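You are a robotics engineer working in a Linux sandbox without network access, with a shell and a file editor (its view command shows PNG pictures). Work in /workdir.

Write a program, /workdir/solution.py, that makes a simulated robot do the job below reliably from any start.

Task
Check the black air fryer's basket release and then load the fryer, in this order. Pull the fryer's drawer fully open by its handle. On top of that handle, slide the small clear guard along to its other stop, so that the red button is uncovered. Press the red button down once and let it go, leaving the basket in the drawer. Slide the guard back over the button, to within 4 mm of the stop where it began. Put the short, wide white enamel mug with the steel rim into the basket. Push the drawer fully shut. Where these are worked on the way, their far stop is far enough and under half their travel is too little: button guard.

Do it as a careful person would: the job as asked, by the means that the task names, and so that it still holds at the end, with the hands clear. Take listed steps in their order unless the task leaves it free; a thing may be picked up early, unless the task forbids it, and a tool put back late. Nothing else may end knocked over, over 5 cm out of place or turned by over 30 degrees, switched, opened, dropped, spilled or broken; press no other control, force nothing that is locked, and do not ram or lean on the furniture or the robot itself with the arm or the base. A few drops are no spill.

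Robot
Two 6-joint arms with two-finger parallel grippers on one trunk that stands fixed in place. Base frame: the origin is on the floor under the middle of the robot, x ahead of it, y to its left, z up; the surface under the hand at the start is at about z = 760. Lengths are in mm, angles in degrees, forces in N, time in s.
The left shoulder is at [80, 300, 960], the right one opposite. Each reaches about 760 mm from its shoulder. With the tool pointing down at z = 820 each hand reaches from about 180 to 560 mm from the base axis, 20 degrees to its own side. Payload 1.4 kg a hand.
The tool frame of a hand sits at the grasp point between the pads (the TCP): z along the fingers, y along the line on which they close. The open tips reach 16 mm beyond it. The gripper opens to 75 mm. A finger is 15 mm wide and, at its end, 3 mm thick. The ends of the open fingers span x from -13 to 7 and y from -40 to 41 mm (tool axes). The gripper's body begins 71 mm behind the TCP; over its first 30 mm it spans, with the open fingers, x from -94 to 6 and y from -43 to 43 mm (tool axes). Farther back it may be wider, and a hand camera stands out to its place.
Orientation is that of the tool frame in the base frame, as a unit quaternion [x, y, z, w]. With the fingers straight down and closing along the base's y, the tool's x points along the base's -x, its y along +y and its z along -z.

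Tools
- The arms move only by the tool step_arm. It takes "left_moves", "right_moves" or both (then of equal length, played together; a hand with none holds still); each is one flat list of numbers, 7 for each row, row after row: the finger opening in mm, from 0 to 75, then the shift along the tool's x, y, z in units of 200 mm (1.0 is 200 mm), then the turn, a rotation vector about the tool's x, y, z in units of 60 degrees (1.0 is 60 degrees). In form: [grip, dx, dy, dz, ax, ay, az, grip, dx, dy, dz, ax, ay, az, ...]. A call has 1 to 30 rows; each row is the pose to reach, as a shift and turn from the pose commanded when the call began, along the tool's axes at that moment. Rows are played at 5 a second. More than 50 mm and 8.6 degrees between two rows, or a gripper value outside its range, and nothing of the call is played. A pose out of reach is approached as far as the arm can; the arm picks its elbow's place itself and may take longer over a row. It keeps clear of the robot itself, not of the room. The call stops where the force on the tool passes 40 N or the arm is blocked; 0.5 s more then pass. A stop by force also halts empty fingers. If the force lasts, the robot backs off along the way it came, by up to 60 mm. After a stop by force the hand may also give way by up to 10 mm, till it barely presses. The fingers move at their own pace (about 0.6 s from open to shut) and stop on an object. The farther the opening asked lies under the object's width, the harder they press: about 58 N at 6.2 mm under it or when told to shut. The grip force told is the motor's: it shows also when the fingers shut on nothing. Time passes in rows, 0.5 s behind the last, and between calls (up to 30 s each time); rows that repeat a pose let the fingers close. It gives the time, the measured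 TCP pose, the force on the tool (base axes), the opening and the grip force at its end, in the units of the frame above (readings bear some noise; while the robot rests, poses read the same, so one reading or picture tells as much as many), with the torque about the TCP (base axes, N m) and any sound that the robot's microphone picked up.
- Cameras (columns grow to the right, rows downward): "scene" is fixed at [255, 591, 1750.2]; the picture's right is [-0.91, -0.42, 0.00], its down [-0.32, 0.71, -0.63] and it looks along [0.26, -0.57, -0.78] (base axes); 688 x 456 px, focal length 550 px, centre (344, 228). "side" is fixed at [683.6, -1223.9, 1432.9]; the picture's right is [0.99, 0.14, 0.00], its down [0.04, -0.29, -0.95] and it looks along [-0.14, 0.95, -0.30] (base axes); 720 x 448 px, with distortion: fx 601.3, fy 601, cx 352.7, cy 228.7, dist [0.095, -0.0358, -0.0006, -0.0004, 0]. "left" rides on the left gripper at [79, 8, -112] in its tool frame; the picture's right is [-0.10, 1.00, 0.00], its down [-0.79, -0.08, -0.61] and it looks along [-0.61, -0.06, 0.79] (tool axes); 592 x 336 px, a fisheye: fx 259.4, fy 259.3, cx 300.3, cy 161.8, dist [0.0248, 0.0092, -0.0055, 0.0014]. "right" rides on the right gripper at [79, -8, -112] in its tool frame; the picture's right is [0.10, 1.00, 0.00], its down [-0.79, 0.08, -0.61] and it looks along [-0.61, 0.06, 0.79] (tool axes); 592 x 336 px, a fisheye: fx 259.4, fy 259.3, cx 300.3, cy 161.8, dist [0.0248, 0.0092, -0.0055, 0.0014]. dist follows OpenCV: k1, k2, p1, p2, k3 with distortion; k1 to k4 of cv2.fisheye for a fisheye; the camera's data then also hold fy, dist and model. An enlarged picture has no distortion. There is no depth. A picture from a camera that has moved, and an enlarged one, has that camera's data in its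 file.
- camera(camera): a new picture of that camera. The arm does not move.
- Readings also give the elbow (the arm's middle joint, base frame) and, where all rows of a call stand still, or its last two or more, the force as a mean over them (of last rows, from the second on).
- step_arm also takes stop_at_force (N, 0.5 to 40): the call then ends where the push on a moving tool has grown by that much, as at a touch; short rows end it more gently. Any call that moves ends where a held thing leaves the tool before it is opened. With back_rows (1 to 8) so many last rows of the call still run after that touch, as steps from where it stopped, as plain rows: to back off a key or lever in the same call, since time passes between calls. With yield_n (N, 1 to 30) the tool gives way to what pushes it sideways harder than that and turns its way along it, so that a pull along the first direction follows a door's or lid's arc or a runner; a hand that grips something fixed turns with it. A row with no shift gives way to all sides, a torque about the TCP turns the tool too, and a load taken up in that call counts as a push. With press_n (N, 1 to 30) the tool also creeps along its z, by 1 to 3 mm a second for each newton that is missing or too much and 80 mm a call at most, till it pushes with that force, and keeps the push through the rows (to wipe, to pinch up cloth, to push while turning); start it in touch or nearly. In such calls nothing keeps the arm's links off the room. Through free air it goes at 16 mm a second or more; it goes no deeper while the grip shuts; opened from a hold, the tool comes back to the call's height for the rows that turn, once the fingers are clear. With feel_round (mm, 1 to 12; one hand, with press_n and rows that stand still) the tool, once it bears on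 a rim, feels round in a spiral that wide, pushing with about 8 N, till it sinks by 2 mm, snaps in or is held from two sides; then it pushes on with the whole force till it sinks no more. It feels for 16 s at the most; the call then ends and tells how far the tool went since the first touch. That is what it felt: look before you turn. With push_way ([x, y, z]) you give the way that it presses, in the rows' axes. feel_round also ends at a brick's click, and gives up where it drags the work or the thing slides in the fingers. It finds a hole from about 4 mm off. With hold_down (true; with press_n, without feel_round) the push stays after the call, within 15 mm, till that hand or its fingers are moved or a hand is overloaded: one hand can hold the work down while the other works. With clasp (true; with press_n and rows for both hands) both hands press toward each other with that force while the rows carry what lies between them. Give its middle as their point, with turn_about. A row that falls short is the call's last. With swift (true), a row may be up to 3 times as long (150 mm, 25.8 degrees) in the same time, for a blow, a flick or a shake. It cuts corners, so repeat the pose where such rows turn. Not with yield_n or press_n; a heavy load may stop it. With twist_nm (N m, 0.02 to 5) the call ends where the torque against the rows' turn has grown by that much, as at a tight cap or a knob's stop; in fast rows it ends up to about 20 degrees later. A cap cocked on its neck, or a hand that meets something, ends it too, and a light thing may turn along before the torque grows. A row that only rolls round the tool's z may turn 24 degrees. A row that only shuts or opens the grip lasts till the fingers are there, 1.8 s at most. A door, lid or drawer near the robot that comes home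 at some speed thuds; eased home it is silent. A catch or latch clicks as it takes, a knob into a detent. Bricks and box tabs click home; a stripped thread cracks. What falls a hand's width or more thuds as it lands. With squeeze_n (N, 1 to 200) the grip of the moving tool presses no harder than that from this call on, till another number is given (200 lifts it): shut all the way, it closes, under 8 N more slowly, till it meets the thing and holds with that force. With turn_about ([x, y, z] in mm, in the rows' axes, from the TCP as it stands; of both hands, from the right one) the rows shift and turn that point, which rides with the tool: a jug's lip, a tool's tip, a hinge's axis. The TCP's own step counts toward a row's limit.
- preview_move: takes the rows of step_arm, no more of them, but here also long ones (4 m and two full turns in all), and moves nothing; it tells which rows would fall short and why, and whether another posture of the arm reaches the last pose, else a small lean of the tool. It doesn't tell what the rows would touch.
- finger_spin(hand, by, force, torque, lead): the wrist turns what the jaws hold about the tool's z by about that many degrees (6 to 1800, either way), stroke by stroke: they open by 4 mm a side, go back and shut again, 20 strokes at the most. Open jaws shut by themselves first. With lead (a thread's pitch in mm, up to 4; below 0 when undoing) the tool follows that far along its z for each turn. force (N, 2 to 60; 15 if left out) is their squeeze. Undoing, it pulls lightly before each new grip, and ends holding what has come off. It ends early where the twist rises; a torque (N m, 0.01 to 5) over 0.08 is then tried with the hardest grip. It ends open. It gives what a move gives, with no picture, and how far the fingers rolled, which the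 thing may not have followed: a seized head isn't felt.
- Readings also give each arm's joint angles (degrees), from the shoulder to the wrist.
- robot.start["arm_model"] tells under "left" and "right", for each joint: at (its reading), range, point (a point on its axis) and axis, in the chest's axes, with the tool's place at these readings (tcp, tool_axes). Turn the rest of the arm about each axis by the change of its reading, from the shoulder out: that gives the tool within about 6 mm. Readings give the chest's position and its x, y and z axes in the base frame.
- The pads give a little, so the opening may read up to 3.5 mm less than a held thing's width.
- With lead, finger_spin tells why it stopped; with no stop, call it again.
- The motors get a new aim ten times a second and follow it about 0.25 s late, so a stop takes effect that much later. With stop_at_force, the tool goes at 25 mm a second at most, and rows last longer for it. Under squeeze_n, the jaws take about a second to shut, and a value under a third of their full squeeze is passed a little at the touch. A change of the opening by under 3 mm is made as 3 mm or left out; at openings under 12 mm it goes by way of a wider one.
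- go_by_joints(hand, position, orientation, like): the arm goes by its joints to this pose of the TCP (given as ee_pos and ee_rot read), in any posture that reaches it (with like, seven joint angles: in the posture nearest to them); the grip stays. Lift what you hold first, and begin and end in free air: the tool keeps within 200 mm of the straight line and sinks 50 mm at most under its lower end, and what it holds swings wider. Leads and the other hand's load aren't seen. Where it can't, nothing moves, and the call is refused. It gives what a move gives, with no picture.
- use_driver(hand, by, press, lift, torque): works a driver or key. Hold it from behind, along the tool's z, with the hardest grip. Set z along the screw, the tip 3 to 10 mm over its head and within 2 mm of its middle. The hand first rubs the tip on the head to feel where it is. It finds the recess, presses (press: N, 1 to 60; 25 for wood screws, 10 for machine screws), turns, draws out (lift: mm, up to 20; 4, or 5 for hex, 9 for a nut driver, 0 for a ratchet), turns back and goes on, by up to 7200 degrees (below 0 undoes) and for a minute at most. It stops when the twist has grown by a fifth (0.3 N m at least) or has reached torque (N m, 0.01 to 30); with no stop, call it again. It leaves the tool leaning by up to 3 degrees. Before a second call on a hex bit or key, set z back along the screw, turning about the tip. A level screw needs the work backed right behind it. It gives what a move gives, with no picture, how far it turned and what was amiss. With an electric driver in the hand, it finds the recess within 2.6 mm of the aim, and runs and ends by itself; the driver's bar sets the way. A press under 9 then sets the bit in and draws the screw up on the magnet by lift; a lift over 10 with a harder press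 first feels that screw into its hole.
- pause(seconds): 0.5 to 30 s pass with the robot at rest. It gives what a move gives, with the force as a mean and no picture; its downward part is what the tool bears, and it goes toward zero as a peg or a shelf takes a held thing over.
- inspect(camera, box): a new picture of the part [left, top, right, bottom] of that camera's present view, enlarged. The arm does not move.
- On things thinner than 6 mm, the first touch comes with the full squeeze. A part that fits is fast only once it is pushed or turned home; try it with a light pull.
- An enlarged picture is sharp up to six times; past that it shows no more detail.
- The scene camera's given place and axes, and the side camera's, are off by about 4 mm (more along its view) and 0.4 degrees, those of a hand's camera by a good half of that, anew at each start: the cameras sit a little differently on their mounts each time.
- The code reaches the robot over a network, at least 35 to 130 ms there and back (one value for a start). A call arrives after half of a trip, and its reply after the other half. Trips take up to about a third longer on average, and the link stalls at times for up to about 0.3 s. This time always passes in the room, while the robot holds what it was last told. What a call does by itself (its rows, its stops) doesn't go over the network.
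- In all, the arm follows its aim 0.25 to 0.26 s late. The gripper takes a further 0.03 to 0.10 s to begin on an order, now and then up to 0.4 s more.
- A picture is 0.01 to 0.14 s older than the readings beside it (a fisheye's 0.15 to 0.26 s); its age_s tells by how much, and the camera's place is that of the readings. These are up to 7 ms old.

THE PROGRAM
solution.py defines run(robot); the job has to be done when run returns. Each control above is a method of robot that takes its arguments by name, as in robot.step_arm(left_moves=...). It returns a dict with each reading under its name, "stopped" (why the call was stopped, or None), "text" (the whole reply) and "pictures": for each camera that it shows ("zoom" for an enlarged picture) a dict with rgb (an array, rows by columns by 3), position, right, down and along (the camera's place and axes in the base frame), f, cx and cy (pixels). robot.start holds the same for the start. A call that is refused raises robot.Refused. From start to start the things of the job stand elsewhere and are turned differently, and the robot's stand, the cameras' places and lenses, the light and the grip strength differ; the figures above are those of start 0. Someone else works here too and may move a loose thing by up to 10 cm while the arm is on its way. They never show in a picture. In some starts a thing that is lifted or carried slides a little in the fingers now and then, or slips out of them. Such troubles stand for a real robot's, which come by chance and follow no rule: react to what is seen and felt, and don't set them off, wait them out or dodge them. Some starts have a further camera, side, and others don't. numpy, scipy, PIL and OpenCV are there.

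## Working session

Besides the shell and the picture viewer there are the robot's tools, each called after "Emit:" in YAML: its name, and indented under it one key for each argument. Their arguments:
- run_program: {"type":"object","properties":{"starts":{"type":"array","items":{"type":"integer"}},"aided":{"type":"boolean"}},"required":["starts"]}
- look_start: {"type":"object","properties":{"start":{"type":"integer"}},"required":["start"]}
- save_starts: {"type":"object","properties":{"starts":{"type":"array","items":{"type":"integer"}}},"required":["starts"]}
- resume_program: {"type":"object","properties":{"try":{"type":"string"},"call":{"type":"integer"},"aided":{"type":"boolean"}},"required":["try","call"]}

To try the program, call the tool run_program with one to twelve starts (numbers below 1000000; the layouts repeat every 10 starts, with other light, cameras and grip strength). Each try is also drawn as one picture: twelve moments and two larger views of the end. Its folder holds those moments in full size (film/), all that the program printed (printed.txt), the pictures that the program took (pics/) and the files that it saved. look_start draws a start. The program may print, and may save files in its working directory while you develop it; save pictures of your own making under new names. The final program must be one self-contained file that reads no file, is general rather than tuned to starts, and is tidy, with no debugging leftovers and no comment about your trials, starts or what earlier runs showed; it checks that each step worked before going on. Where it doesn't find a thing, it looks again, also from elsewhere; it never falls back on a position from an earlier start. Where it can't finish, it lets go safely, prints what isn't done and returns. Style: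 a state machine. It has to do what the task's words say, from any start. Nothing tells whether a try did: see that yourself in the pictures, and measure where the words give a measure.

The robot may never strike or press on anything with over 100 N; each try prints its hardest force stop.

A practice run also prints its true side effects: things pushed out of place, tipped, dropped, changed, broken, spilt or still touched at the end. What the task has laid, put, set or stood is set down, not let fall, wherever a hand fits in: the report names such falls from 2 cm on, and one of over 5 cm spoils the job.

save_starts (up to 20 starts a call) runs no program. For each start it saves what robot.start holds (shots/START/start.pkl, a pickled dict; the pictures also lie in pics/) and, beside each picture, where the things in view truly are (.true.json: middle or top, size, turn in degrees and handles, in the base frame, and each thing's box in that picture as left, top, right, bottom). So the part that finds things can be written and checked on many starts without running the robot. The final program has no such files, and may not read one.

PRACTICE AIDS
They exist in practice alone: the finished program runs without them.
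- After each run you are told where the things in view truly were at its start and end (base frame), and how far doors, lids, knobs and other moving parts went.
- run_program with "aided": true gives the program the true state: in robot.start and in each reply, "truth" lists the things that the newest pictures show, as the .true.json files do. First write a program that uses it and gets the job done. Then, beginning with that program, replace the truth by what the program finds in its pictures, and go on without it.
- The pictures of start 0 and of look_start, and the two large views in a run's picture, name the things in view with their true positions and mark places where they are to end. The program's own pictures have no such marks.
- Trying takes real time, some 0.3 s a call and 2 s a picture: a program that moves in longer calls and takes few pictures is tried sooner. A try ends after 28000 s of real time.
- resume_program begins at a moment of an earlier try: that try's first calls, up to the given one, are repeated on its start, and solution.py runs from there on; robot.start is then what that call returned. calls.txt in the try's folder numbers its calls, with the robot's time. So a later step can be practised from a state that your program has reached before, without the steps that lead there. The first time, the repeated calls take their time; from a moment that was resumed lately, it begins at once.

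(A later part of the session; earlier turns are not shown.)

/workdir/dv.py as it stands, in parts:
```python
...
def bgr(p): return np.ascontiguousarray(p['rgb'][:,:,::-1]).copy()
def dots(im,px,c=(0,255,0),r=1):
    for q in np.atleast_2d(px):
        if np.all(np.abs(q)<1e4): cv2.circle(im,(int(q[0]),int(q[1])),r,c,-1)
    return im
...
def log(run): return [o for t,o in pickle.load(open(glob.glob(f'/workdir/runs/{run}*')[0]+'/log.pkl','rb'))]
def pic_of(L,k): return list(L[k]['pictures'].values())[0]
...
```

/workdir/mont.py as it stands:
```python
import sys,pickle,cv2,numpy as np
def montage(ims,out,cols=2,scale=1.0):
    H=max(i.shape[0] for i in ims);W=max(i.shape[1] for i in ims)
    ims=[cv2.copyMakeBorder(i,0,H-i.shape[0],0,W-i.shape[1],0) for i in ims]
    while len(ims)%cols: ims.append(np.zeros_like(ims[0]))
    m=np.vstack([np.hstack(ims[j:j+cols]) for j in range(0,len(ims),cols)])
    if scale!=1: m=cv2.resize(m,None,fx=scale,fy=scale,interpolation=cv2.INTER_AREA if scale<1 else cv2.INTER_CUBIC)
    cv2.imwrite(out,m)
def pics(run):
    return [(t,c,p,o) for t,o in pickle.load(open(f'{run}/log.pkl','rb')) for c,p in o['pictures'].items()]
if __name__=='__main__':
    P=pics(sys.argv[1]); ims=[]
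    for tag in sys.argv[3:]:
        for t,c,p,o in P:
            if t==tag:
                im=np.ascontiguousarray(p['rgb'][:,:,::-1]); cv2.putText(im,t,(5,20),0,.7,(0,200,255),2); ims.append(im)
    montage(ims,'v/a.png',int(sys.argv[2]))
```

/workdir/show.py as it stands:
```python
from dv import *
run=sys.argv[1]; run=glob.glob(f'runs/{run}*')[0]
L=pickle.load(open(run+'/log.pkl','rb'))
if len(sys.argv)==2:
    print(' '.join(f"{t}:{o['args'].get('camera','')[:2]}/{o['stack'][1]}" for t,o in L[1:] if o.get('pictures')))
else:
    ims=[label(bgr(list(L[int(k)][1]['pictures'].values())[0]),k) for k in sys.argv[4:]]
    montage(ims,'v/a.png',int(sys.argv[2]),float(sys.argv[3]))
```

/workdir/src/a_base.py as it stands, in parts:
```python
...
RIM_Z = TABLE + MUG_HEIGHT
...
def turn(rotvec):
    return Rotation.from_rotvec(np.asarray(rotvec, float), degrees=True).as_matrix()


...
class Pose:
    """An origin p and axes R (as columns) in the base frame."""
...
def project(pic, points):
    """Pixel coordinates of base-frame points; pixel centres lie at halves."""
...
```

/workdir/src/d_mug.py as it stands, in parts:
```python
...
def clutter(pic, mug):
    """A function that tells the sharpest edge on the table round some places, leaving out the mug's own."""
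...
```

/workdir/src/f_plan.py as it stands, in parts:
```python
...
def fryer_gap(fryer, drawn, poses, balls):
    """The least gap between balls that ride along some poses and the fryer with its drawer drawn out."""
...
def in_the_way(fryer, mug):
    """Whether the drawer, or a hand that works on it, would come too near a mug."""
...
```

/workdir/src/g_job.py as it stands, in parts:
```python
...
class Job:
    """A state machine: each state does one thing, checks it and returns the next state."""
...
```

Emit:
run_program:
  starts: [3155,5170,6281,7392,8403,9514,1626,2737]
  aided: true

```text
start 3155: the program ran to its end; ended at 361 s after 304 calls; force stops 0; side effects: none; picture: runs/020_start3155/film.png
truly, at the start (base frame, mm): air fryer drawer middle [646.0, 115.0, 864.0], slid to 0.0 (shut 0.0, open 235.0); button guard middle [578.0, 68.0, 956.0], slid to 0.0 (shut 0.0, open 22.0); basket release button middle [579.0, 69.0, 950.0], slid to -0.0 (shut 0.0, open 5.0); enamel mug middle [380.0, -175.0, 799.0], turned 117.0 degrees; butcher paper sheet middle [540.0, -416.0, 760.0], its own corners [[522.0, -267.0, 760.0], [420.0, -506.0, 761.0], [559.0, -565.0, 761.0], [660.0, -326.0, 760.0]], 100% lying open; tape dispenser middle [584.0, 388.0, 801.0], turned 43.0 degrees; narrow heat tape roll middle [595.0, 403.0, 824.0], turned 43.0 degrees; tape drum middle [597.0, 400.0, 825.0], turned to -0.0 degrees (shut 0.0, open 360.0); tumbler lid middle [542.0, -112.0, 768.0], turned -70.0 degrees; seam tape middle [675.0, -235.0, 806.0], turned -55.0 degrees; steel tumbler middle [689.0, -181.0, 802.0], turned -63.0 degrees; oven glove middle [292.0, 571.0, 774.0], turned -86.0 degrees; tumbler transfer paper middle [695.0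, -183.0, 806.0], its own corners [[634.0, -233.0, 838.0], [650.0, -251.0, 806.0], [781.0, -178.0, 812.0], [763.0, -156.0, 839.0]], 30% lying open; air fryer timer dial middle [633.0, 106.0, 1045.0], turned to 0.0 degrees (shut 0.0, open 300.0); fryer basket middle [710.0, 160.0, 866.0], turned -145.0 degrees; green silicone wrap hook bar middle [725.0, -316.0, 764.0], turned 95.0 degrees
truly, at the end (base frame, mm): air fryer drawer middle [646.0, 115.0, 864.0], slid to 0.0 (shut 0.0, open 235.0); button guard middle [578.0, 68.0, 956.0], slid to 0.0 (shut 0.0, open 22.0); basket release button middle [579.0, 68.0, 950.0], slid to -0.0 (shut 0.0, open 5.0); enamel mug middle [705.0, 195.0, 847.0], turned 174.0 degrees; air fryer basket top [710.0, 160.0, 807.0], turned -145.0 degrees; narrow heat tape roll middle [595.0, 403.0, 824.0], turned 43.0 degrees; tape drum middle [597.0, 400.0, 825.0], turned to -0.0 degrees (shut 0.0, open 360.0); oven glove middle [292.0, 571.0, 774.0], turned -86.0 degrees; tape dispenser middle [584.0, 388.0, 801.0], turned 43.0 degrees; air fryer timer dial middle [633.0, 106.0, 1045.0], turned to 0.0 degrees (shut 0.0, open 300.0); basket catch middle [620.0, 97.0, 941.0], slid to -0.0 (shut 0.0, open 12.0); air fryer temperature dial middle [677.0, 135.0, 1066.0], turned to 0.0 degrees (shut 0.0, open 240.0); butcher paper sheet middle [540.0, -416.0, 760.0], its own corners [[522.0, -267.0, 760.0], [420.0, -506.0, 761.0], [559.0, -565.0, 761.0], [660.0, -326.0, 760.0]], 100% lying open; air fryer middle [712.0, 162.0, 912.0], turned -145.0 degrees
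truly, parts that move: air fryer drawer slides from 0 (shut) to 235 (open) mm: 0 at the start, 0 to 235 on the way, 0 at the end; button guard slides from 0 (shut) to 22 (open) mm: 0 at the start, 0 to 22 on the way, 0 at the end; basket release button slides from 0 (shut) to 5 (open) mm: -0 at the start, -0 to 5 on the way, -0 at the end; tape drum turns from 0 (shut) to 360 (open) degrees: -0 at the start, -0 to -0 on the way, -0 at the end; air fryer timer dial turns from 0 (shut) to 300 (open) degrees: 0 at the start, 0 to 0 on the way, 0 at the end; air fryer temperature dial turns from 0 (shut) to 240 (open) degrees: 0 at the start, 0 to 0 on the way, 0 at the end; green silicone wrap hasp turns from 0 (shut) to -80 (open) degrees: 128 at the start, 128 to 128 on the way, 128 at the end; basket catch slides from 0 (shut) to 12 (open) mm: -0 at the start, -0 to 12.5 on the way, -0 at the end

start 5170: the program ran to its end; ended at 321 s after 284 calls; force stops 0; side effects: none; picture: runs/020_start5170/film.png
truly, at the start (base frame, mm): air fryer drawer middle [696.0, 115.0, 864.0], slid to 0.0 (shut 0.0, open 235.0); button guard middle [628.0, 68.0, 956.0], slid to 0.0 (shut 0.0, open 22.0); basket release button middle [629.0, 69.0, 950.0], slid to -0.0 (shut 0.0, open 5.0); enamel mug middle [286.0, -230.0, 799.0], turned -27.0 degrees; butcher paper sheet middle [590.0, -416.0, 760.0], its own corners [[572.0, -267.0, 760.0], [470.0, -506.0, 761.0], [609.0, -565.0, 761.0], [710.0, -326.0, 760.0]], 100% lying open; tape dispenser middle [634.0, 388.0, 801.0], turned 43.0 degrees; narrow heat tape roll middle [645.0, 403.0, 824.0], turned 43.0 degrees; tape drum middle [647.0, 400.0, 825.0], turned to -0.0 degrees (shut 0.0, open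 360.0); tumbler lid middle [592.0, -112.0, 768.0], turned -70.0 degrees; oven glove middle [342.0, 571.0, 774.0], turned -86.0 degrees; seam tape middle [725.0, -235.0, 806.0], turned -55.0 degrees; steel tumbler middle [739.0, -181.0, 802.0], turned -63.0 degrees; tumbler transfer paper middle [745.0, -183.0, 806.0], its own corners [[684.0, -233.0, 838.0], [700.0, -251.0, 806.0], [831.0, -178.0, 812.0], [813.0, -156.0, 839.0]], 30% lying open; air fryer timer dial middle [683.0, 106.0, 1045.0], turned to 0.0 degrees (shut 0.0, open 300.0); fryer basket middle [760.0, 160.0, 866.0], turned -145.0 degrees; green silicone wrap hook bar middle [775.0, -316.0, 764.0], turned 95.0 degrees
truly, at the end (base frame, mm): air fryer drawer middle [696.0, 115.0, 864.0], slid to 0.0 (shut 0.0, open 235.0); button guard middle [628.0, 68.0, 956.0], slid to 0.0 (shut 0.0, open 22.0); basket release button middle [629.0, 69.0, 950.0], slid to -0.0 (shut 0.0, open 5.0); enamel mug middle [749.0, 155.0, 847.0], turned -20.0 degrees; air fryer basket top [760.0, 160.0, 807.0], turned -145.0 degrees; oven glove middle [342.0, 571.0, 774.0], turned -86.0 degrees; narrow heat tape roll middle [645.0, 403.0, 824.0], turned 43.0 degrees; tape drum middle [647.0, 400.0, 825.0], turned to -0.0 degrees (shut 0.0, open 360.0); tape dispenser middle [634.0, 388.0, 801.0], turned 43.0 degrees; air fryer timer dial middle [683.0, 106.0, 1045.0], turned to 0.0 degrees (shut 0.0, open 300.0); basket catch middle [669.0, 97.0, 941.0], slid to -0.0 (shut 0.0, open 12.0); butcher paper sheet middle [590.0, -416.0, 760.0], its own corners [[572.0, -267.0, 760.0], [470.0, -506.0, 761.0], [609.0, -565.0, 761.0], [710.0, -326.0, 760.0]], 100% lying open; air fryer temperature dial middle [727.0, 135.0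, 1066.0], turned to 0.0 degrees (shut 0.0, open 240.0)
truly, parts that move: air fryer drawer slides from 0 (shut) to 235 (open) mm: 0 at the start, 0 to 235 on the way, 0 at the end; button guard slides from 0 (shut) to 22 (open) mm: 0 at the start, 0 to 22 on the way, 0 at the end; basket release button slides from 0 (shut) to 5 (open) mm: -0 at the start, -0 to 5 on the way, -0 at the end; tape drum turns from 0 (shut) to 360 (open) degrees: -0 at the start, -0 to -0 on the way, -0 at the end; air fryer timer dial turns from 0 (shut) to 300 (open) degrees: 0 at the start, 0 to 0 on the way, 0 at the end; air fryer temperature dial turns from 0 (shut) to 240 (open) degrees: 0 at the start, 0 to 0 on the way, 0 at the end; green silicone wrap hasp turns from 0 (shut) to -80 (open) degrees: 128 at the start, 128 to 128 on the way, 128 at the end; basket catch slides from 0 (shut) to 12 (open) mm: -0 at the start, -0 to 12.5 on the way, -0 at the end

start 6281: the program ran to its end; ended at 344 s after 299 calls; force stops 0; side effects: none; picture: runs/020_start6281/film.png
truly, at the start (base frame, mm): air fryer drawer middle [696.0, 165.0, 864.0], slid to 0.0 (shut 0.0, open 235.0); button guard middle [628.0, 118.0, 956.0], slid to 0.0 (shut 0.0, open 22.0); basket release button middle [629.0, 119.0, 950.0], slid to -0.0 (shut 0.0, open 5.0); enamel mug middle [459.0, -97.0, 799.0], turned 42.0 degrees; butcher paper sheet middle [590.0, -366.0, 760.0], its own corners [[572.0, -217.0, 760.0], [470.0, -456.0, 761.0], [609.0, -515.0, 761.0], [710.0, -276.0, 760.0]], 100% lying open; tape dispenser middle [634.0, 438.0, 801.0], turned 43.0 degrees; narrow heat tape roll middle [645.0, 453.0, 824.0], turned 43.0 degrees; tape drum middle [647.0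, 450.0, 825.0], turned to -0.0 degrees (shut 0.0, open 360.0); tumbler lid middle [592.0, -62.0, 768.0], turned -70.0 degrees; oven glove middle [342.0, 621.0, 774.0], turned -86.0 degrees; seam tape middle [725.0, -185.0, 806.0], turned -55.0 degrees; air fryer timer dial middle [683.0, 156.0, 1045.0], turned to 0.0 degrees (shut 0.0, open 300.0); steel tumbler middle [739.0, -131.0, 802.0], turned -63.0 degrees; fryer basket middle [760.0, 210.0, 866.0], turned -145.0 degrees; air fryer middle [763.0, 212.0, 912.0], turned -145.0 degrees; tumbler transfer paper middle [745.0, -133.0, 806.0], its own corners [[684.0, -183.0, 838.0], [700.0, -201.0, 806.0], [831.0, -128.0, 812.0], [813.0, -106.0, 839.0]], 30% lying open
truly, at the end (base frame, mm): air fryer drawer middle [696.0, 165.0, 864.0], slid to 0.0 (shut 0.0, open 235.0); button guard middle [628.0, 118.0, 956.0], slid to 0.0 (shut 0.0, open 22.0); basket release button middle [629.0, 119.0, 950.0], slid to -0.0 (shut 0.0, open 5.0); enamel mug middle [769.0, 222.0, 847.0], turned 53.0 degrees; air fryer basket top [760.0, 210.0, 807.0], turned -145.0 degrees; oven glove middle [342.0, 621.0, 774.0], turned -86.0 degrees; narrow heat tape roll middle [645.0, 453.0, 824.0], turned 43.0 degrees; tape drum middle [647.0, 450.0, 825.0], turned to -0.0 degrees (shut 0.0, open 360.0); air fryer timer dial middle [683.0, 156.0, 1045.0], turned to 0.0 degrees (shut 0.0, open 300.0); basket catch middle [670.0, 147.0, 941.0], slid to -0.0 (shut 0.0, open 12.0); tape dispenser middle [634.0, 438.0, 801.0], turned 43.0 degrees; air fryer temperature dial middle [727.0, 185.0, 1066.0], turned to 0.0 degrees (shut 0.0, open 240.0)
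truly, parts that move: air fryer drawer slides from 0 (shut) to 235 (open) mm: 0 at the start, 0 to 235 on the way, 0 at the end; button guard slides from 0 (shut) to 22 (open) mm: 0 at the start, 0 to 22 on the way, 0 at the end; basket release button slides from 0 (shut) to 5 (open) mm: -0 at the start, -0 to 4.7 on the way, -0 at the end; tape drum turns from 0 (shut) to 360 (open) degrees: -0 at the start, -0 to -0 on the way, -0 at the end; air fryer timer dial turns from 0 (shut) to 300 (open) degrees: 0 at the start, 0 to 0 on the way, 0 at the end; air fryer temperature dial turns from 0 (shut) to 240 (open) degrees: 0 at the start, 0 to 0 on the way, 0 at the end; green silicone wrap hasp turns from 0 (shut) to -80 (open) degrees: 128 at the start, 128 to 128 on the way, 128 at the end; basket catch slides from 0 (shut) to 12 (open) mm: -0 at the start, -0 to 11.8 on the way, -0 at the end

start 7392: the program ran to its end; ended at 336 s after 293 calls; force stops 0; side effects: none; picture: runs/020_start7392/film.png
truly, at the start (base frame, mm): air fryer drawer middle [696.0, 215.0, 864.0], slid to 0.0 (shut 0.0, open 235.0); button guard middle [628.0, 168.0, 956.0], slid to 0.0 (shut 0.0, open 22.0); basket release button middle [629.0, 169.0, 950.0], slid to -0.0 (shut 0.0, open 5.0); enamel mug middle [281.0, -230.0, 799.0], turned -98.0 degrees; butcher paper sheet middle [590.0, -316.0, 760.0], its own corners [[572.0, -167.0, 760.0], [470.0, -406.0, 761.0], [609.0, -465.0, 761.0], [710.0, -226.0, 760.0]], 100% lying open; tape dispenser middle [634.0, 488.0, 801.0], turned 43.0 degrees; tape drum middle [647.0, 500.0, 825.0], turned to -0.0 degrees (shut 0.0, open 360.0); narrow heat tape roll middle [645.0, 503.0, 824.0], turned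 43.0 degrees; air fryer timer dial middle [683.0, 206.0, 1045.0], turned to 0.0 degrees (shut 0.0, open 300.0); tumbler lid middle [592.0, -12.0, 768.0], turned -70.0 degrees; seam tape middle [725.0, -135.0, 806.0], turned -55.0 degrees; trivet middle [630.0, -570.0, 769.0], turned -85.0 degrees; air fryer middle [763.0, 262.0, 912.0], turned -145.0 degrees; air fryer temperature dial middle [727.0, 235.0, 1066.0], turned to 0.0 degrees (shut 0.0, open 240.0); oven glove middle [342.0, 671.0, 774.0], turned -86.0 degrees; steel tumbler middle [739.0, -81.0, 802.0], turned -63.0 degrees
truly, at the end (base frame, mm): air fryer drawer middle [696.0, 215.0, 864.0], slid to 0.0 (shut 0.0, open 235.0); button guard middle [628.0, 168.0, 956.0], slid to 0.0 (shut 0.0, open 22.0); basket release button middle [629.0, 168.0, 950.0], slid to -0.0 (shut 0.0, open 5.0); enamel mug middle [727.0, 259.0, 847.0], turned -88.0 degrees; air fryer timer dial middle [683.0, 206.0, 1045.0], turned to 0.0 degrees (shut 0.0, open 300.0); basket catch middle [670.0, 197.0, 941.0], slid to -0.0 (shut 0.0, open 12.0); air fryer temperature dial middle [727.0, 235.0, 1066.0], turned to 0.0 degrees (shut 0.0, open 240.0); tape drum middle [647.0, 500.0, 825.0], turned to -0.0 degrees (shut 0.0, open 360.0); narrow heat tape roll middle [645.0, 503.0, 824.0], turned 43.0 degrees; tape dispenser middle [634.0, 488.0, 801.0], turned 43.0 degrees; oven glove middle [342.0, 671.0, 774.0], turned -86.0 degrees
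truly, parts that move: air fryer drawer slides from 0 (shut) to 235 (open) mm: 0 at the start, 0 to 235 on the way, 0 at the end; button guard slides from 0 (shut) to 22 (open) mm: 0 at the start, 0 to 22 on the way, 0 at the end; basket release button slides from 0 (shut) to 5 (open) mm: -0 at the start, -0 to 5 on the way, -0 at the end; tape drum turns from 0 (shut) to 360 (open) degrees: -0 at the start, -0 to -0 on the way, -0 at the end; air fryer timer dial turns from 0 (shut) to 300 (open) degrees: 0 at the start, 0 to 0 on the way, 0 at the end; air fryer temperature dial turns from 0 (shut) to 240 (open) degrees: 0 at the start, 0 to 0 on the way, 0 at the end; green silicone wrap hasp turns from 0 (shut) to -80 (open) degrees: 128 at the start, 128 to 128 on the way, 128 at the end; basket catch slides from 0 (shut) to 12 (open) mm: -0 at the start, -0 to 12.5 on the way, -0 at the end

start 8403: the program ran to its end; ended at 343 s after 316 calls; force stops 0; side effects: none; picture: runs/020_start8403/film.png
truly, at the start (base frame, mm): air fryer drawer middle [646.0, 165.0, 864.0], slid to 0.0 (shut 0.0, open 235.0); button guard middle [578.0, 118.0, 956.0], slid to 0.0 (shut 0.0, open 22.0); basket release button middle [579.0, 119.0, 950.0], slid to -0.0 (shut 0.0, open 5.0); enamel mug middle [331.0, -221.0, 799.0], turned 35.0 degrees; butcher paper sheet middle [540.0, -366.0, 760.0], its own corners [[522.0, -217.0, 760.0], [420.0, -456.0, 761.0], [559.0, -515.0, 761.0], [660.0, -276.0, 760.0]], 100% lying open; tape dispenser middle [584.0, 438.0, 801.0], turned 43.0 degrees; tape drum middle [597.0, 450.0, 825.0], turned to -0.0 degrees (shut 0.0, open 360.0); narrow heat tape roll middle [595.0, 453.0, 824.0], turned 43.0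 degrees; tumbler lid middle [542.0, -62.0, 768.0], turned -70.0 degrees; seam tape middle [675.0, -185.0, 806.0], turned -55.0 degrees; air fryer timer dial middle [633.0, 156.0, 1045.0], turned to 0.0 degrees (shut 0.0, open 300.0); fryer basket middle [710.0, 210.0, 866.0], turned -145.0 degrees; steel tumbler middle [689.0, -131.0, 802.0], turned -63.0 degrees; air fryer middle [713.0, 212.0, 912.0], turned -145.0 degrees; tumbler transfer paper middle [695.0, -133.0, 806.0], its own corners [[634.0, -183.0, 838.0], [650.0, -201.0, 806.0], [781.0, -128.0, 812.0], [763.0, -106.0, 839.0]], 30% lying open; green silicone wrap hook bar middle [725.0, -266.0, 764.0], turned 95.0 degrees
truly, at the end (base frame, mm): air fryer drawer middle [646.0, 165.0, 864.0], slid to 0.0 (shut 0.0, open 235.0); button guard middle [578.0, 118.0, 956.0], slid to 0.0 (shut 0.0, open 22.0); basket release button middle [579.0, 118.0, 950.0], slid to -0.0 (shut 0.0, open 5.0); enamel mug middle [724.0, 237.0, 847.0], turned 21.0 degrees; air fryer basket top [710.0, 210.0, 807.0], turned -145.0 degrees; air fryer timer dial middle [633.0, 156.0, 1045.0], turned to 0.0 degrees (shut 0.0, open 300.0); tape drum middle [597.0, 450.0, 825.0], turned to -0.0 degrees (shut 0.0, open 360.0); narrow heat tape roll middle [595.0, 453.0, 824.0], turned 43.0 degrees; basket catch middle [620.0, 147.0, 941.0], slid to -0.0 (shut 0.0, open 12.0); tape dispenser middle [584.0, 438.0, 801.0], turned 43.0 degrees; air fryer temperature dial middle [677.0, 185.0, 1066.0], turned to 0.0 degrees (shut 0.0, open 240.0); oven glove middle [292.0, 621.0, 774.0], turned -86.0 degrees; butcher paper sheet middle [540.0, -366.0, 760.0], its own corners [[522.0, -217.0, 760.0], [420.0, -456.0, 761.0], [559.0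, -515.0, 761.0], [660.0, -276.0, 760.0]], 100% lying open; air fryer middle [712.0, 212.0, 912.0], turned -145.0 degrees; trivet middle [580.0, -620.0, 769.0], turned -85.0 degrees; fryer basket middle [710.0, 210.0, 866.0], turned -145.0 degrees
truly, parts that move: air fryer drawer slides from 0 (shut) to 235 (open) mm: 0 at the start, 0 to 235 on the way, 0 at the end; button guard slides from 0 (shut) to 22 (open) mm: 0 at the start, 0 to 22 on the way, 0 at the end; basket release button slides from 0 (shut) to 5 (open) mm: -0 at the start, -0 to 5 on the way, -0 at the end; tape drum turns from 0 (shut) to 360 (open) degrees: -0 at the start, -0 to -0 on the way, -0 at the end; air fryer timer dial turns from 0 (shut) to 300 (open) degrees: 0 at the start, 0 to 0 on the way, 0 at the end; air fryer temperature dial turns from 0 (shut) to 240 (open) degrees: 0 at the start, 0 to 0 on the way, 0 at the end; basket catch slides from 0 (shut) to 12 (open) mm: -0 at the start, -0 to 12.5 on the way, -0 at the end; green silicone wrap hasp turns from 0 (shut) to -80 (open) degrees: 128 at the start, 128 to 128 on the way, 128 at the end

start 9514: the program ran to its end; ended at 378 s after 326 calls; force stops 0; side effects: none; picture: runs/020_start9514/film.png
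truly, at the start (base frame, mm): air fryer drawer middle [646.0, 165.0, 864.0], slid to 0.0 (shut 0.0, open 235.0); button guard middle [578.0, 118.0, 956.0], slid to 0.0 (shut 0.0, open 22.0); basket release button middle [579.0, 119.0, 950.0], slid to -0.0 (shut 0.0, open 5.0); enamel mug middle [354.0, -318.0, 799.0], turned 98.0 degrees; butcher paper sheet middle [540.0, -366.0, 760.0], its own corners [[522.0, -217.0, 760.0], [420.0, -456.0, 761.0], [559.0, -515.0, 761.0], [660.0, -276.0, 760.0]], 100% lying open; tape dispenser middle [584.0, 438.0, 801.0], turned 43.0 degrees; tape drum middle [597.0, 450.0, 825.0], turned to -0.0 degrees (shut 0.0, open 360.0); narrow heat tape roll middle [595.0, 453.0, 824.0], turned 43.0 degrees; tumbler lid middle [542.0, -62.0, 768.0], turned -70.0 degrees; seam tape middle [675.0, -185.0, 806.0], turned -55.0 degrees; air fryer timer dial middle [633.0, 156.0, 1045.0], turned to 0.0 degrees (shut 0.0, open 300.0); fryer basket middle [710.0, 210.0, 866.0], turned -145.0 degrees; steel tumbler middle [689.0, -131.0, 802.0], turned -63.0 degrees; air fryer middle [713.0, 212.0, 912.0], turned -145.0 degrees; tumbler transfer paper middle [695.0, -133.0, 806.0], its own corners [[634.0, -183.0, 838.0], [650.0, -201.0, 806.0], [781.0, -128.0, 812.0], [763.0, -106.0, 839.0]], 30% lying open; green silicone wrap hook bar middle [725.0, -266.0, 764.0], turned 95.0 degrees
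truly, at the end (base frame, mm): air fryer drawer middle [646.0, 165.0, 864.0], slid to 0.0 (shut 0.0, open 235.0); button guard middle [578.0, 118.0, 956.0], slid to 0.0 (shut 0.0, open 22.0); basket release button middle [579.0, 119.0, 950.0], slid to -0.0 (shut 0.0, open 5.0); enamel mug middle [690.0, 226.0, 847.0], turned 104.0 degrees; air fryer basket top [710.0, 210.0, 807.0], turned -145.0 degrees; air fryer timer dial middle [633.0, 156.0, 1045.0], turned to 0.0 degrees (shut 0.0, open 300.0); tape drum middle [597.0, 450.0, 825.0], turned to -0.0 degrees (shut 0.0, open 360.0); narrow heat tape roll middle [595.0, 453.0, 824.0], turned 43.0 degrees; basket catch middle [619.0, 147.0, 941.0], slid to -0.0 (shut 0.0, open 12.0); tape dispenser middle [584.0, 438.0, 801.0], turned 43.0 degrees; air fryer temperature dial middle [677.0, 185.0, 1066.0], turned to 0.0 degrees (shut 0.0, open 240.0); oven glove middle [292.0, 621.0, 774.0], turned -86.0 degrees; butcher paper sheet middle [540.0, -366.0, 760.0], its own corners [[522.0, -217.0, 760.0], [420.0, -456.0, 761.0], [559.0, -515.0, 761.0], [660.0, -276.0, 760.0]], 100% lying open; air fryer middle [712.0, 212.0, 912.0], turned -145.0 degrees; trivet middle [580.0, -620.0, 769.0], turned -85.0 degrees; fryer basket middle [710.0, 210.0, 866.0], turned -145.0 degrees
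truly, parts that move: air fryer drawer slides from 0 (shut) to 235 (open) mm: 0 at the start, 0 to 235 on the way, 0 at the end; button guard slides from 0 (shut) to 22 (open) mm: 0 at the start, 0 to 22 on the way, 0 at the end; basket release button slides from 0 (shut) to 5 (open) mm: -0 at the start, -0 to 5 on the way, -0 at the end; tape drum turns from 0 (shut) to 360 (open) degrees: -0 at the start, -0 to -0 on the way, -0 at the end; air fryer timer dial turns from 0 (shut) to 300 (open) degrees: 0 at the start, 0 to 0 on the way, 0 at the end; air fryer temperature dial turns from 0 (shut) to 240 (open) degrees: 0 at the start, 0 to 0 on the way, 0 at the end; green silicone wrap hasp turns from 0 (shut) to -80 (open) degrees: 128 at the start, 128 to 128 on the way, 128 at the end; basket catch slides from 0 (shut) to 12 (open) mm: -0 at the start, -0 to 12.5 on the way, -0 at the end

start 1626: the program ran to its end; ended at 524 s after 464 calls; force stops 0; side effects: none; picture: runs/020_start1626/film.png
truly, at the start (base frame, mm): air fryer drawer middle [646.0, 165.0, 864.0], slid to 0.0 (shut 0.0, open 235.0); button guard middle [578.0, 118.0, 956.0], slid to 0.0 (shut 0.0, open 22.0); basket release button middle [579.0, 119.0, 950.0], slid to -0.0 (shut 0.0, open 5.0); enamel mug middle [343.0, -131.0, 799.0], turned 21.0 degrees; butcher paper sheet middle [540.0, -366.0, 760.0], its own corners [[522.0, -217.0, 760.0], [420.0, -456.0, 761.0], [559.0, -515.0, 761.0], [660.0, -276.0, 760.0]], 100% lying open; tape dispenser middle [584.0, 438.0, 801.0], turned 43.0 degrees; tape drum middle [597.0, 450.0, 825.0], turned to -0.0 degrees (shut 0.0, open 360.0); narrow heat tape roll middle [595.0, 453.0, 824.0], turned 43.0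 degrees; tumbler lid middle [542.0, -62.0, 768.0], turned -70.0 degrees; seam tape middle [675.0, -185.0, 806.0], turned -55.0 degrees; air fryer timer dial middle [633.0, 156.0, 1045.0], turned to 0.0 degrees (shut 0.0, open 300.0); fryer basket middle [710.0, 210.0, 866.0], turned -145.0 degrees; air fryer middle [713.0, 212.0, 912.0], turned -145.0 degrees; tumbler transfer paper middle [695.0, -133.0, 806.0], its own corners [[634.0, -183.0, 838.0], [650.0, -201.0, 806.0], [781.0, -128.0, 812.0], [763.0, -106.0, 839.0]], 30% lying open; air fryer temperature dial middle [677.0, 185.0, 1066.0], turned to 0.0 degrees (shut 0.0, open 240.0); green silicone wrap hook bar middle [725.0, -266.0, 764.0], turned 95.0 degrees
truly, at the end (base frame, mm): air fryer drawer middle [646.0, 165.0, 864.0], slid to 0.0 (shut 0.0, open 235.0); button guard middle [577.0, 118.0, 956.0], slid to 0.0 (shut 0.0, open 22.0); basket release button middle [579.0, 119.0, 950.0], slid to -0.0 (shut 0.0, open 5.0); enamel mug middle [726.0, 225.0, 847.0], turned -8.0 degrees; air fryer basket top [710.0, 210.0, 807.0], turned -145.0 degrees; air fryer timer dial middle [633.0, 156.0, 1045.0], turned to 0.0 degrees (shut 0.0, open 300.0); tape drum middle [597.0, 450.0, 825.0], turned to -0.0 degrees (shut 0.0, open 360.0); narrow heat tape roll middle [595.0, 453.0, 824.0], turned 43.0 degrees; basket catch middle [619.0, 147.0, 941.0], slid to -0.0 (shut 0.0, open 12.0); tape dispenser middle [584.0, 438.0, 801.0], turned 43.0 degrees; air fryer temperature dial middle [677.0, 185.0, 1066.0], turned to 0.0 degrees (shut 0.0, open 240.0); oven glove middle [292.0, 621.0, 774.0], turned -86.0 degrees; butcher paper sheet middle [540.0, -366.0, 760.0], its own corners [[522.0, -217.0, 760.0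], [420.0, -456.0, 761.0], [559.0, -515.0, 761.0], [660.0, -276.0, 760.0]], 100% lying open; air fryer middle [712.0, 211.0, 912.0], turned -145.0 degrees; trivet middle [580.0, -620.0, 769.0], turned -85.0 degrees; fryer basket middle [710.0, 210.0, 866.0], turned -145.0 degrees
truly, parts that move: air fryer drawer slides from 0 (shut) to 235 (open) mm: 0 at the start, 0 to 235 on the way, 0 at the end; button guard slides from 0 (shut) to 22 (open) mm: 0 at the start, 0 to 22 on the way, 0 at the end; basket release button slides from 0 (shut) to 5 (open) mm: -0 at the start, -0 to 5 on the way, -0 at the end; tape drum turns from 0 (shut) to 360 (open) degrees: -0 at the start, -0 to -0 on the way, -0 at the end; air fryer timer dial turns from 0 (shut) to 300 (open) degrees: 0 at the start, 0 to 0 on the way, 0 at the end; air fryer temperature dial turns from 0 (shut) to 240 (open) degrees: 0 at the start, 0 to 0 on the way, 0 at the end; green silicone wrap hasp turns from 0 (shut) to -80 (open) degrees: 128 at the start, 128 to 128 on the way, 128 at the end; basket catch slides from 0 (shut) to 12 (open) mm: -0 at the start, -0 to 12.5 on the way, -0 at the end
move_mug: there is no way to bring the mug to a better place
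move_mug: there is no way to bring the mug to a better place
move_mug: the mug is no longer where it was seen

start 2737: the program ran to its end; ended at 323 s after 284 calls; force stops 0; side effects: none; picture: runs/020_start2737/film.png
truly, at the start (base frame, mm): air fryer drawer middle [696.0, 165.0, 864.0], slid to 0.0 (shut 0.0, open 235.0); button guard middle [628.0, 118.0, 956.0], slid to 0.0 (shut 0.0, open 22.0); basket release button middle [629.0, 119.0, 950.0], slid to -0.0 (shut 0.0, open 5.0); enamel mug middle [409.0, -181.0, 799.0], turned -108.0 degrees; butcher paper sheet middle [590.0, -366.0, 760.0], its own corners [[572.0, -217.0, 760.0], [470.0, -456.0, 761.0], [609.0, -515.0, 761.0], [710.0, -276.0, 760.0]], 100% lying open; tape dispenser middle [634.0, 438.0, 801.0], turned 43.0 degrees; narrow heat tape roll middle [645.0, 453.0, 824.0], turned 43.0 degrees; tape drum middle [647.0, 450.0, 825.0], turned to -0.0 degrees (shut 0.0, open 360.0); tumbler lid middle [592.0, -62.0, 768.0], turned -70.0 degrees; oven glove middle [342.0, 621.0, 774.0], turned -86.0 degrees; seam tape middle [725.0, -185.0, 806.0], turned -55.0 degrees; air fryer timer dial middle [683.0, 156.0, 1045.0], turned to 0.0 degrees (shut 0.0, open 300.0); fryer basket middle [760.0, 210.0, 866.0], turned -145.0 degrees; steel tumbler middle [739.0, -131.0, 802.0], turned -63.0 degrees; air fryer middle [763.0, 212.0, 912.0], turned -145.0 degrees; air fryer temperature dial middle [727.0, 185.0, 1066.0], turned to 0.0 degrees (shut 0.0, open 240.0)
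truly, at the end (base frame, mm): air fryer drawer middle [696.0, 165.0, 864.0], slid to 0.0 (shut 0.0, open 235.0); button guard middle [628.0, 118.0, 956.0], slid to 0.0 (shut 0.0, open 22.0); basket release button middle [629.0, 118.0, 950.0], slid to -0.0 (shut 0.0, open 5.0); enamel mug middle [764.0, 230.0, 847.0], turned -70.0 degrees; air fryer basket top [760.0, 210.0, 807.0], turned -145.0 degrees; oven glove middle [342.0, 621.0, 774.0], turned -86.0 degrees; narrow heat tape roll middle [645.0, 453.0, 824.0], turned 43.0 degrees; tape drum middle [647.0, 450.0, 825.0], turned to -0.0 degrees (shut 0.0, open 360.0); air fryer timer dial middle [683.0, 156.0, 1045.0], turned to 0.0 degrees (shut 0.0, open 300.0); basket catch middle [670.0, 147.0, 941.0], slid to -0.0 (shut 0.0, open 12.0); tape dispenser middle [634.0, 438.0, 801.0], turned 43.0 degrees; air fryer temperature dial middle [727.0, 185.0, 1066.0], turned to 0.0 degrees (shut 0.0, open 240.0)
truly, parts that move: air fryer drawer slides from 0 (shut) to 235 (open) mm: 0 at the start, 0 to 235 on the way, 0 at the end; button guard slides from 0 (shut) to 22 (open) mm: 0 at the start, 0 to 22 on the way, 0 at the end; basket release button slides from 0 (shut) to 5 (open) mm: -0 at the start, -0 to 5 on the way, -0 at the end; tape drum turns from 0 (shut) to 360 (open) degrees: -0 at the start, -0 to -0 on the way, -0 at the end; air fryer timer dial turns from 0 (shut) to 300 (open) degrees: 0 at the start, 0 to 0 on the way, 0 at the end; air fryer temperature dial turns from 0 (shut) to 240 (open) degrees: 0 at the start, 0 to 0 on the way, 0 at the end; basket catch slides from 0 (shut) to 12 (open) mm: -0 at the start, -0 to 12.5 on the way, -0 at the end; green silicone wrap hasp turns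 from 0 (shut) to -80 (open) degrees: 128 at the start, 128 to 128 on the way, 128 at the end
```

```bash
cd /workdir && cp solution.py v/sol_020.py; awk '/== find_mug/{n++} n>=2' runs/020_start1626/out.txt | cut -c1-200 | grep -v votes | head -90; echo; awk '/== free_handle/{n++} n>=1' runs/020_start3155/out.txt | cut -c1-200 | head -30
```

```text
 49 == find_mug
 53 guess [ 338.5 -135.6  836.5] 0.94 [ 339.5 -136.1  836.5]
 54 == move_mug
 78 TROUBLE there is no way to bring the mug to a better place
 78 == recover
 85 drawer 0.00 0.00
 85 == survey
 85 lens left [ 1.4  0.8 -0.3]
 86 lens right [-1.2 -0.5 -0.5]
 88 fryer [587.3 117.8 955. ] 34.66
 88 == find_mug
 92 guess [ 338.5 -135.6  836.5] 0.96 [ 339.5 -136.1  836.5]
 93 == move_mug
117 move [ 339.5 -136.1  836.5] [ 359.4 -170.   824.5] [ 299.4 -210.   824.5] 30.40
122 rim right 0.64 [-13.6  -3.6  -0.6] [ 1.  -1.2  0. ] 0.88
127 rim right 0.08 [ -3.7  41.6 -34.5] [-10.2   3.7   0.6] 0.45 || 0.0 0.0 -0.0 [579.0, 119.0, 950.0] [[348.0, -54.0, 799.0], 0]
127 TROUBLE the mug is no longer where it was seen
127 == recover
137 drawer 0.00 0.00
137 == survey
137 lens left [ 1.4  0.8 -0.3]
138 lens right [-1.2 -0.5 -0.5]
140 fryer [587.2 117.7 955. ] 34.68
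140 == find_mug
144 guess [344.5 -59.1 836.5] 0.94 [344.  -58.1 836.5]
145 == move_mug
148 move [344.  -58.1 836.5] [318.5 -28.2 824.5] [ 278.5 -128.2  824.5] 40.43
153 rim right 0.69 [-12.    2.1   3.1] [-0.7 -2.2 -0. ] 0.89
158 rim right 0.62 [ 0.9  1.2 -4.5] [ 0.2 -0.5  0. ] 0.82
162 mug grip 5.20 || 0.0 0.0 -0.0 [579.0, 119.0, 950.0] [[347.0, -49.0, 801.0], 3]
163 held [ 4.7  1.4 -1.9] [-1.  -1.1 -0. ] 0.56 5.20 [ -6.2 -39.2  -9.3]
163 height -2.68
167 held [-0.3 -0.   0.4] [-1.   0.2 -0. ] 0.61 5.20 [ -6.  -39.2  -9.7] || 0.0 0.0 -0.0 [579.0, 119.0, 950.0] [[347.0, -48.0, 815.0], 3]
169 held [-0.2 -0.  -0.7] [ 0.  -0.1 -0. ] 0.56 5.20 [ -5.7 -39.1  -9. ] || 0.0 0.0 -0.0 [579.0, 119.0, 950.0] [[314.0, -151.0, 815.0], 3]
169 foot 12.72 -4.05 [ 4.9  4.8 -1.6]
170 foot 9.71 0.49 [ 0.6  1.2 -0.5] || 0.0 0.0 -0.0 [579.0, 119.0, 950.0] [[314.0, -151.0, 813.0], 2]
171 foot 5.38 2.01 [-1.3  0.4  1.7] || 0.0 0.0 -0.0 [579.0, 119.0, 950.0] [[315.0, -150.0, 809.0], 2]
172 foot 1.79 1.64 [-1.3 -0.2  1.2] || 0.0 0.0 -0.0 [579.0, 119.0, 950.0] [[315.0, -151.0, 805.0], 2]
173 foot 0.08 1.94 [-0.9  1.1 -0.1] || 0.0 0.0 -0.0 [579.0, 119.0, 950.0] [[315.0, -150.0, 803.0], 2]
175 == find_mug || 0.0 0.0 -0.0 [579.0, 119.0, 950.0] [[316.0, -151.0, 799.0], 0]
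181 guess [ 311.5 -156.6  836.5] 0.97 [ 312.5 -157.1  836.5]
182 == open_drawer
186 button right [-3.7 10.3 -8.2]
187 sight [3.  0.2 1.9] [-0.7 -1.3  1.7] 0.88
191 grasp 34.80
200 crack False 10.79 [6.3 6.  0.3] || 15.2 0.0 -0.0 [567.0, 110.0, 950.0] [[316.0, -151.0, 799.0], 0]
221 pulled True [-236.5    0.8   -1.3] 14.47 [19.7 13.3 -2.9] || 235.0 0.0 -0.0 [387.0, -16.0, 950.0] [[316.0, -151.0, 799.0], 0]
224 == open_guard
227 button right [-2.5 -3.6 -3.2]
228 sight [-0.3  0.4  2.9] [-0.1  0.6 -0.4] 0.90
238 sight [1.8 1.  1.6] [ 0.1 -0.5  0.1] 0.98
238 guard (-0.25 1.47 3.71)
241 sight [-0.1 -0.5  0.1] [-0.   0.1 -0. ] 0.98
245 pinch 32.20 [-2.6 -0.5 -3. ] || 235.0 -0.0 -0.0 [387.0, -16.0, 950.0] [[316.0, -151.0, 799.0], 0]
254 slid True 13.41 32.50 [-24.7   0.3  -2.7] || 235.0 22.0 -0.0 [387.0, -16.0, 950.0] [[316.0, -151.0, 799.0], 0]
257 == open_guard
263 sight [ 0.   0.3 -0.1] [-0.1 -0.   0. ] 0.97
263 guard (1.75 0.45 4.88)
263 == hold_handle
268 button left [-12.   -3.4  10. ]
270 grip [-3.8  1.   3.4] [0. 0. 0.] 0.76
275 prop 19.00 [-42.3   6.3 -78.6] [3.2 0.  0.5] [-1.1 -0.8  1.7] || 235.0 22.0 -0.0 [386.0, -16.0, 949.0] [[316.0, -151.0, 799.0], 0]
277 == press_button
281 button right [-1.2  2.4 -1.3]
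282 sight [ 1.4 -0.2  1. ] [ 0.1 -0.6  0.1] 0.99
285 sight [-1.6  0.2 -1.5] [-0.1  0.5  0.1] 0.96
285 guard (1.50 0.50 4.82)
298 sight [ 0.7 -2.3  1.5] [0.5 0.  0. ] 0.99
305 sight [0.3 0.1 0.2] [-0.1 -0.2  0. ] 0.98
305 press -0.25 [ 0.9 -0.2  7. ] 3.10 [1.5 1.4 1.7]
307 sight [-0.1  0.1 -0.1] [-0.  0. -0.] 0.98
307 press -0.25 [ 0.9 -0.6  4.8] 3.90 [0.5 0.8 1.9]
309 sight [-0.6 -0.1 -1.6] [-0.   0.2  0. ] 0.98
309 press -0.25 [ 2.1 -0.6  3.8] 4.30 [1.6 1.9 1.6]
311 sight [ 0.8 -0.1  1.5] [ 0.1 -0.3 -0. ] 0.98 || 235.0 22.0 0.3 [386.0, -16.0, 949.0] [[316.0, -151.0, 799.0], 0]
311 press 0.00 [ 1.6 -0.7  0.5] 5.40 [0.4 1.3 2.5]
313 sight [ 0.1  0.2 -0.3] [-0.1  0.1 -0. ] 0.98 || 235.0 22.0 2.2 [386.0, -16.0, 947.0] [[316.0, -151.0, 799.0], 0]
313 press 2.00 [ 1.7 -0.7 -1.2] 6.50 [1.3 2.3 5. ]
314 SOUND heard: click || 235.0 22.0 3.3 [386.0, -16.0, 946.0] [[316.0, -151.0, 799.0], 0]
315 sight [0.1 0.1 0.2] [-0.   0.  -0.1] 0.98
315 press 3.25 [ 1.6 -1.1 -2.7] 8.20 [1.3 1.3 4.3]
317 sight [-0.2 -0.4 -0.3] [-0.   0.1  0. ] 0.98 || 235.0 22.0 4.8 [386.0, -16.0, 944.0] [[316.0, -151.0, 799.0], 0]
317 press 4.75 [ 1.7 -0.2 -4. ] 9.50 [1.5 2.8 5.5]
319 == shut_guard || 235.0 22.0 -0.0 [386.0, -16.0, 949.0] [[316.0, -151.0, 799.0], 0]
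324 sight [-0.2  1.4  0.5] [-0.3 -0.2 -0.1] 0.98
324 guard (1.25 0.50 4.82)
331 sight [-0.5  1.2 -0.5] [0.1 0.2 0.1] 0.95
335 pinch 32.00 [-24.6   1.   -1.4] || 235.0 22.0 -0.0 [385.0, -16.0, 948.0] [[316.0, -151.0, 799.0], 0]
344 slid True 1.92 32.20 [-2.3  0.6 -1.9] || 235.0 -0.0 -0.0 [385.0, -16.0, 948.0] [[316.0, -151.0, 799.0], 0]
347 == shut_guard || 235.0 0.0 -0.0 [384.0, -16.0, 948.0] [[316.0, -151.0, 799.0], 0]

197 == free_handle
204 == find_mug || 234.0 0.0 -0.0 [388.0, -66.0, 950.0] [[287.0, -176.0, 799.0], 0]
210 guess [ 283.1 -182.   836.5] 0.98 [ 282.6 -182.5  836.5]
210 votes 115.00 8.41 True
211 == take_mug
217 rim left 0.73 [12.5  5.7  0.8] [-1.3  1.2 -0. ] 0.89
217 votes 115.00 14.03 115.00 9.83
217 take [ 295.1 -176.8  836.5] [ 255.9 -174.2  824.5] -93.76
223 rim left 0.65 [-3.2 -3.8 -2.7] [ 0.4 -1.7  0. ] 0.78
223 votes 115.00 16.58 115.00 9.56
227 mug grip 4.30 || 234.0 0.0 -0.0 [388.0, -66.0, 950.0] [[285.0, -173.0, 800.0], 3]
228 held [ 4.4 -2.4  2.4] [-0.7 -0.1  0. ] 0.52 4.30 [ -0.7  39.3 -15.2]
228 height 1.88
232 == load_mug || 234.0 0.0 -0.0 [388.0, -66.0, 950.0] [[285.0, -173.0, 817.0], 3]
233 held [-0.3  0.2 -0.1] [-0.1  0.1  0. ] 0.53 4.30 [ -1.   39.3 -15. ]
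236 held [-2.9  1.6 -1.1] [0.3 1.2 0. ] 0.56 4.30 [ -3.7  39.3 -12.7] || 234.0 0.0 -0.0 [388.0, -66.0, 950.0] [[279.0, -175.0, 1056.0], 18]
236 way 13.23 [499.5  32.6 869. ] -42.42 [183.   20.  -73.5]
236 carry 40.07 2.55
238 held [ 0.5 -0.3  0. ] [-0.6 -0.7  0. ] 0.47 4.30 [ -3.2  39.2 -12.9] || 234.0 0.0 -0.0 [388.0, -66.0, 950.0] [[467.0, 93.0, 1043.0], 10]
239 basket [ -0.5   0.7 -12. ] [1.9 1.1 0. ] 0.47
239 way 13.15 [500.1  32.  869.2] -42.76 [183.   20.  -73.5]
263 held [-2.   1.1 -2. ] [ 0.4  1.8 -0. ] 0.63 4.30 [ -4.5  39.3 -10.2] || 234.0 0.0 -0.0 [388.0, -66.0, 950.0] [[515.0, 59.0, 876.0], 2]
263 foot 23.89 -1.81 [ 8.4 -4.6  1.7]
264 foot 12.53 -5.31 [ 1.7 -0.7 -0.6] || 234.0 0.0 -0.0 [388.0, -66.0, 950.0] [[515.0, 59.0, 865.0], 2]
265 foot 5.33 -4.99 [ 6.  -2.3  0. ] || 234.0 0.0 -0.0 [388.0, -66.0, 950.0] [[514.0, 59.0, 857.0], 2]
266 foot 3.53 -3.59 [ 1.4 -0.4 -0.5] || 234.0 0.0 -0.0 [388.0, -66.0, 950.0] [[515.0, 59.0, 856.0], 2]
267 foot 0.63 -4.37 [ 4.7 -1.4 -0.3] || 234.0 0.0 -0.0 [388.0, -66.0, 950.0] [[514.0, 59.0, 853.0], 2]
268 foot -1.37 -4.37 [ 7.7 -4.3 -0.8] || 234.0 0.0 -0.0 [388.0, -66.0, 950.0] [[514.0, 59.0, 850.0], 2]
270 == check_basket || 234.0 0.0 -0.0 [388.0, -66.0, 950.0] [[513.0, 60.0, 847.0], 0]
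272 pale 2268.00
```

```bash
cd /workdir && head -14 runs/020_start1626/out.txt | cut -c1-160; python3 show.py 020_start1626 | cut -c1-900; cat > t_pm.py <<'E'
from dv import *
L=log('020_start1626')
class R: pass
r=R(); r.start=L[0]; J=Job(r)
F=Pose([587.3,117.8,955],turn([0,0,34.66])); mug=Pose([339.5,-136.1,RIM_Z],turn([0,0,20]))
ims=[]
for k in map(int,sys.argv[1:]):
    p=pic_of(L,k); cr=clutter(p,mug); im=bgr(p)
    sp=[mug.p+[x,y,0] for x,y in product(range(-300,301,20),repeat=2) if np.hypot(x,y)>35]
    n=0
    for s in sp:
        if np.linalg.norm((s-J.left.linkage.base)[:2])>=540: continue
        free=cr(s[None])<0.05; ok=fryer_gap(F,235,[Pose(s,mug.R)],np.array([[0,0,-30,90.0]]))>0 and not in_the_way(F,Pose(s,mug.R))
        dots(im,project(p,np.r_[s[:2],760]),(0,255,0) if free and ok else (0,0,255) if ok else (255,0,0) if free else (0,0,0),2 if ok else 1); n+=free and ok
    print(k,n); ims.append(im)
montage(ims,'v/a.png',2,1.1)
E
```

```text
  1 == survey
  2 lens left [ 1.4  0.8 -0.3] || 0.0 0.0 -0.0 [579.0, 119.0, 950.0] [[343.0, -131.0, 799.0], 0]
  6 lens right [-1.2 -0.5 -0.5]
 10 fryer [587.2 117.8 955. ] 34.66
 10 == find_mug
 14 guess [ 338.5 -135.6  836.5] 0.94 [ 339.5 -136.1  836.5]
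 14 votes 25.00 13.56 True
 15 == move_mug
 39 TROUBLE there is no way to bring the mug to a better place
 39 == recover
 46 drawer 0.00 0.00
 46 == survey
 46 lens left [ 1.4  0.8 -0.3]
 47 lens right [-1.2 -0.5 -0.5]
1:le/calibrate 5:ri/calibrate 9:sc/<genexpr> 12:sc/find_mug 13:sc/find_mug 16:sc/move_mug 17:si/move_mug 21:ri/move_mug 24:ri/move_mug 27:ri/move_mug 33:le/move_mug 36:le/move_mug 45:sc/<genexpr> 48:sc/<genexpr> 51:sc/find_mug 52:sc/find_mug 55:sc/move_mug 56:si/move_mug 60:ri/move_mug 63:ri/move_mug 66:ri/move_mug 72:le/move_mug 75:le/move_mug 84:sc/<genexpr> 87:sc/<genexpr> 90:sc/find_mug 91:sc/find_mug 94:sc/move_mug 95:si/move_mug 99:ri/move_mug 102:ri/move_mug 105:ri/move_mug 111:le/move_mug 114:le/move_mug 120:ri/sight_mug 121:ri/sight_mug 125:ri/sight_mug 126:ri/sight_mug 136:sc/<genexpr> 139:sc/<genexpr> 142:sc/find_mug 143:sc/find_mug 146:sc/move_mug 151:ri/sight_mug 152:ri/sight_mug 156:ri/sight_mug 157:ri/sight_mug 162:ri/sight_held 166:ri/sight_held 168:ri/sight_held 179:sc/find_mug 180:sc/find_mug 185:ri/sight_button 186:ri/sight_top 226:ri/sight_button 227:ri/sight_top 237:
```

```bash
cd /workdir && python3 t_pm.py 16 17 21 114
```

```text
16 1
17 17
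21 0
114 15
```

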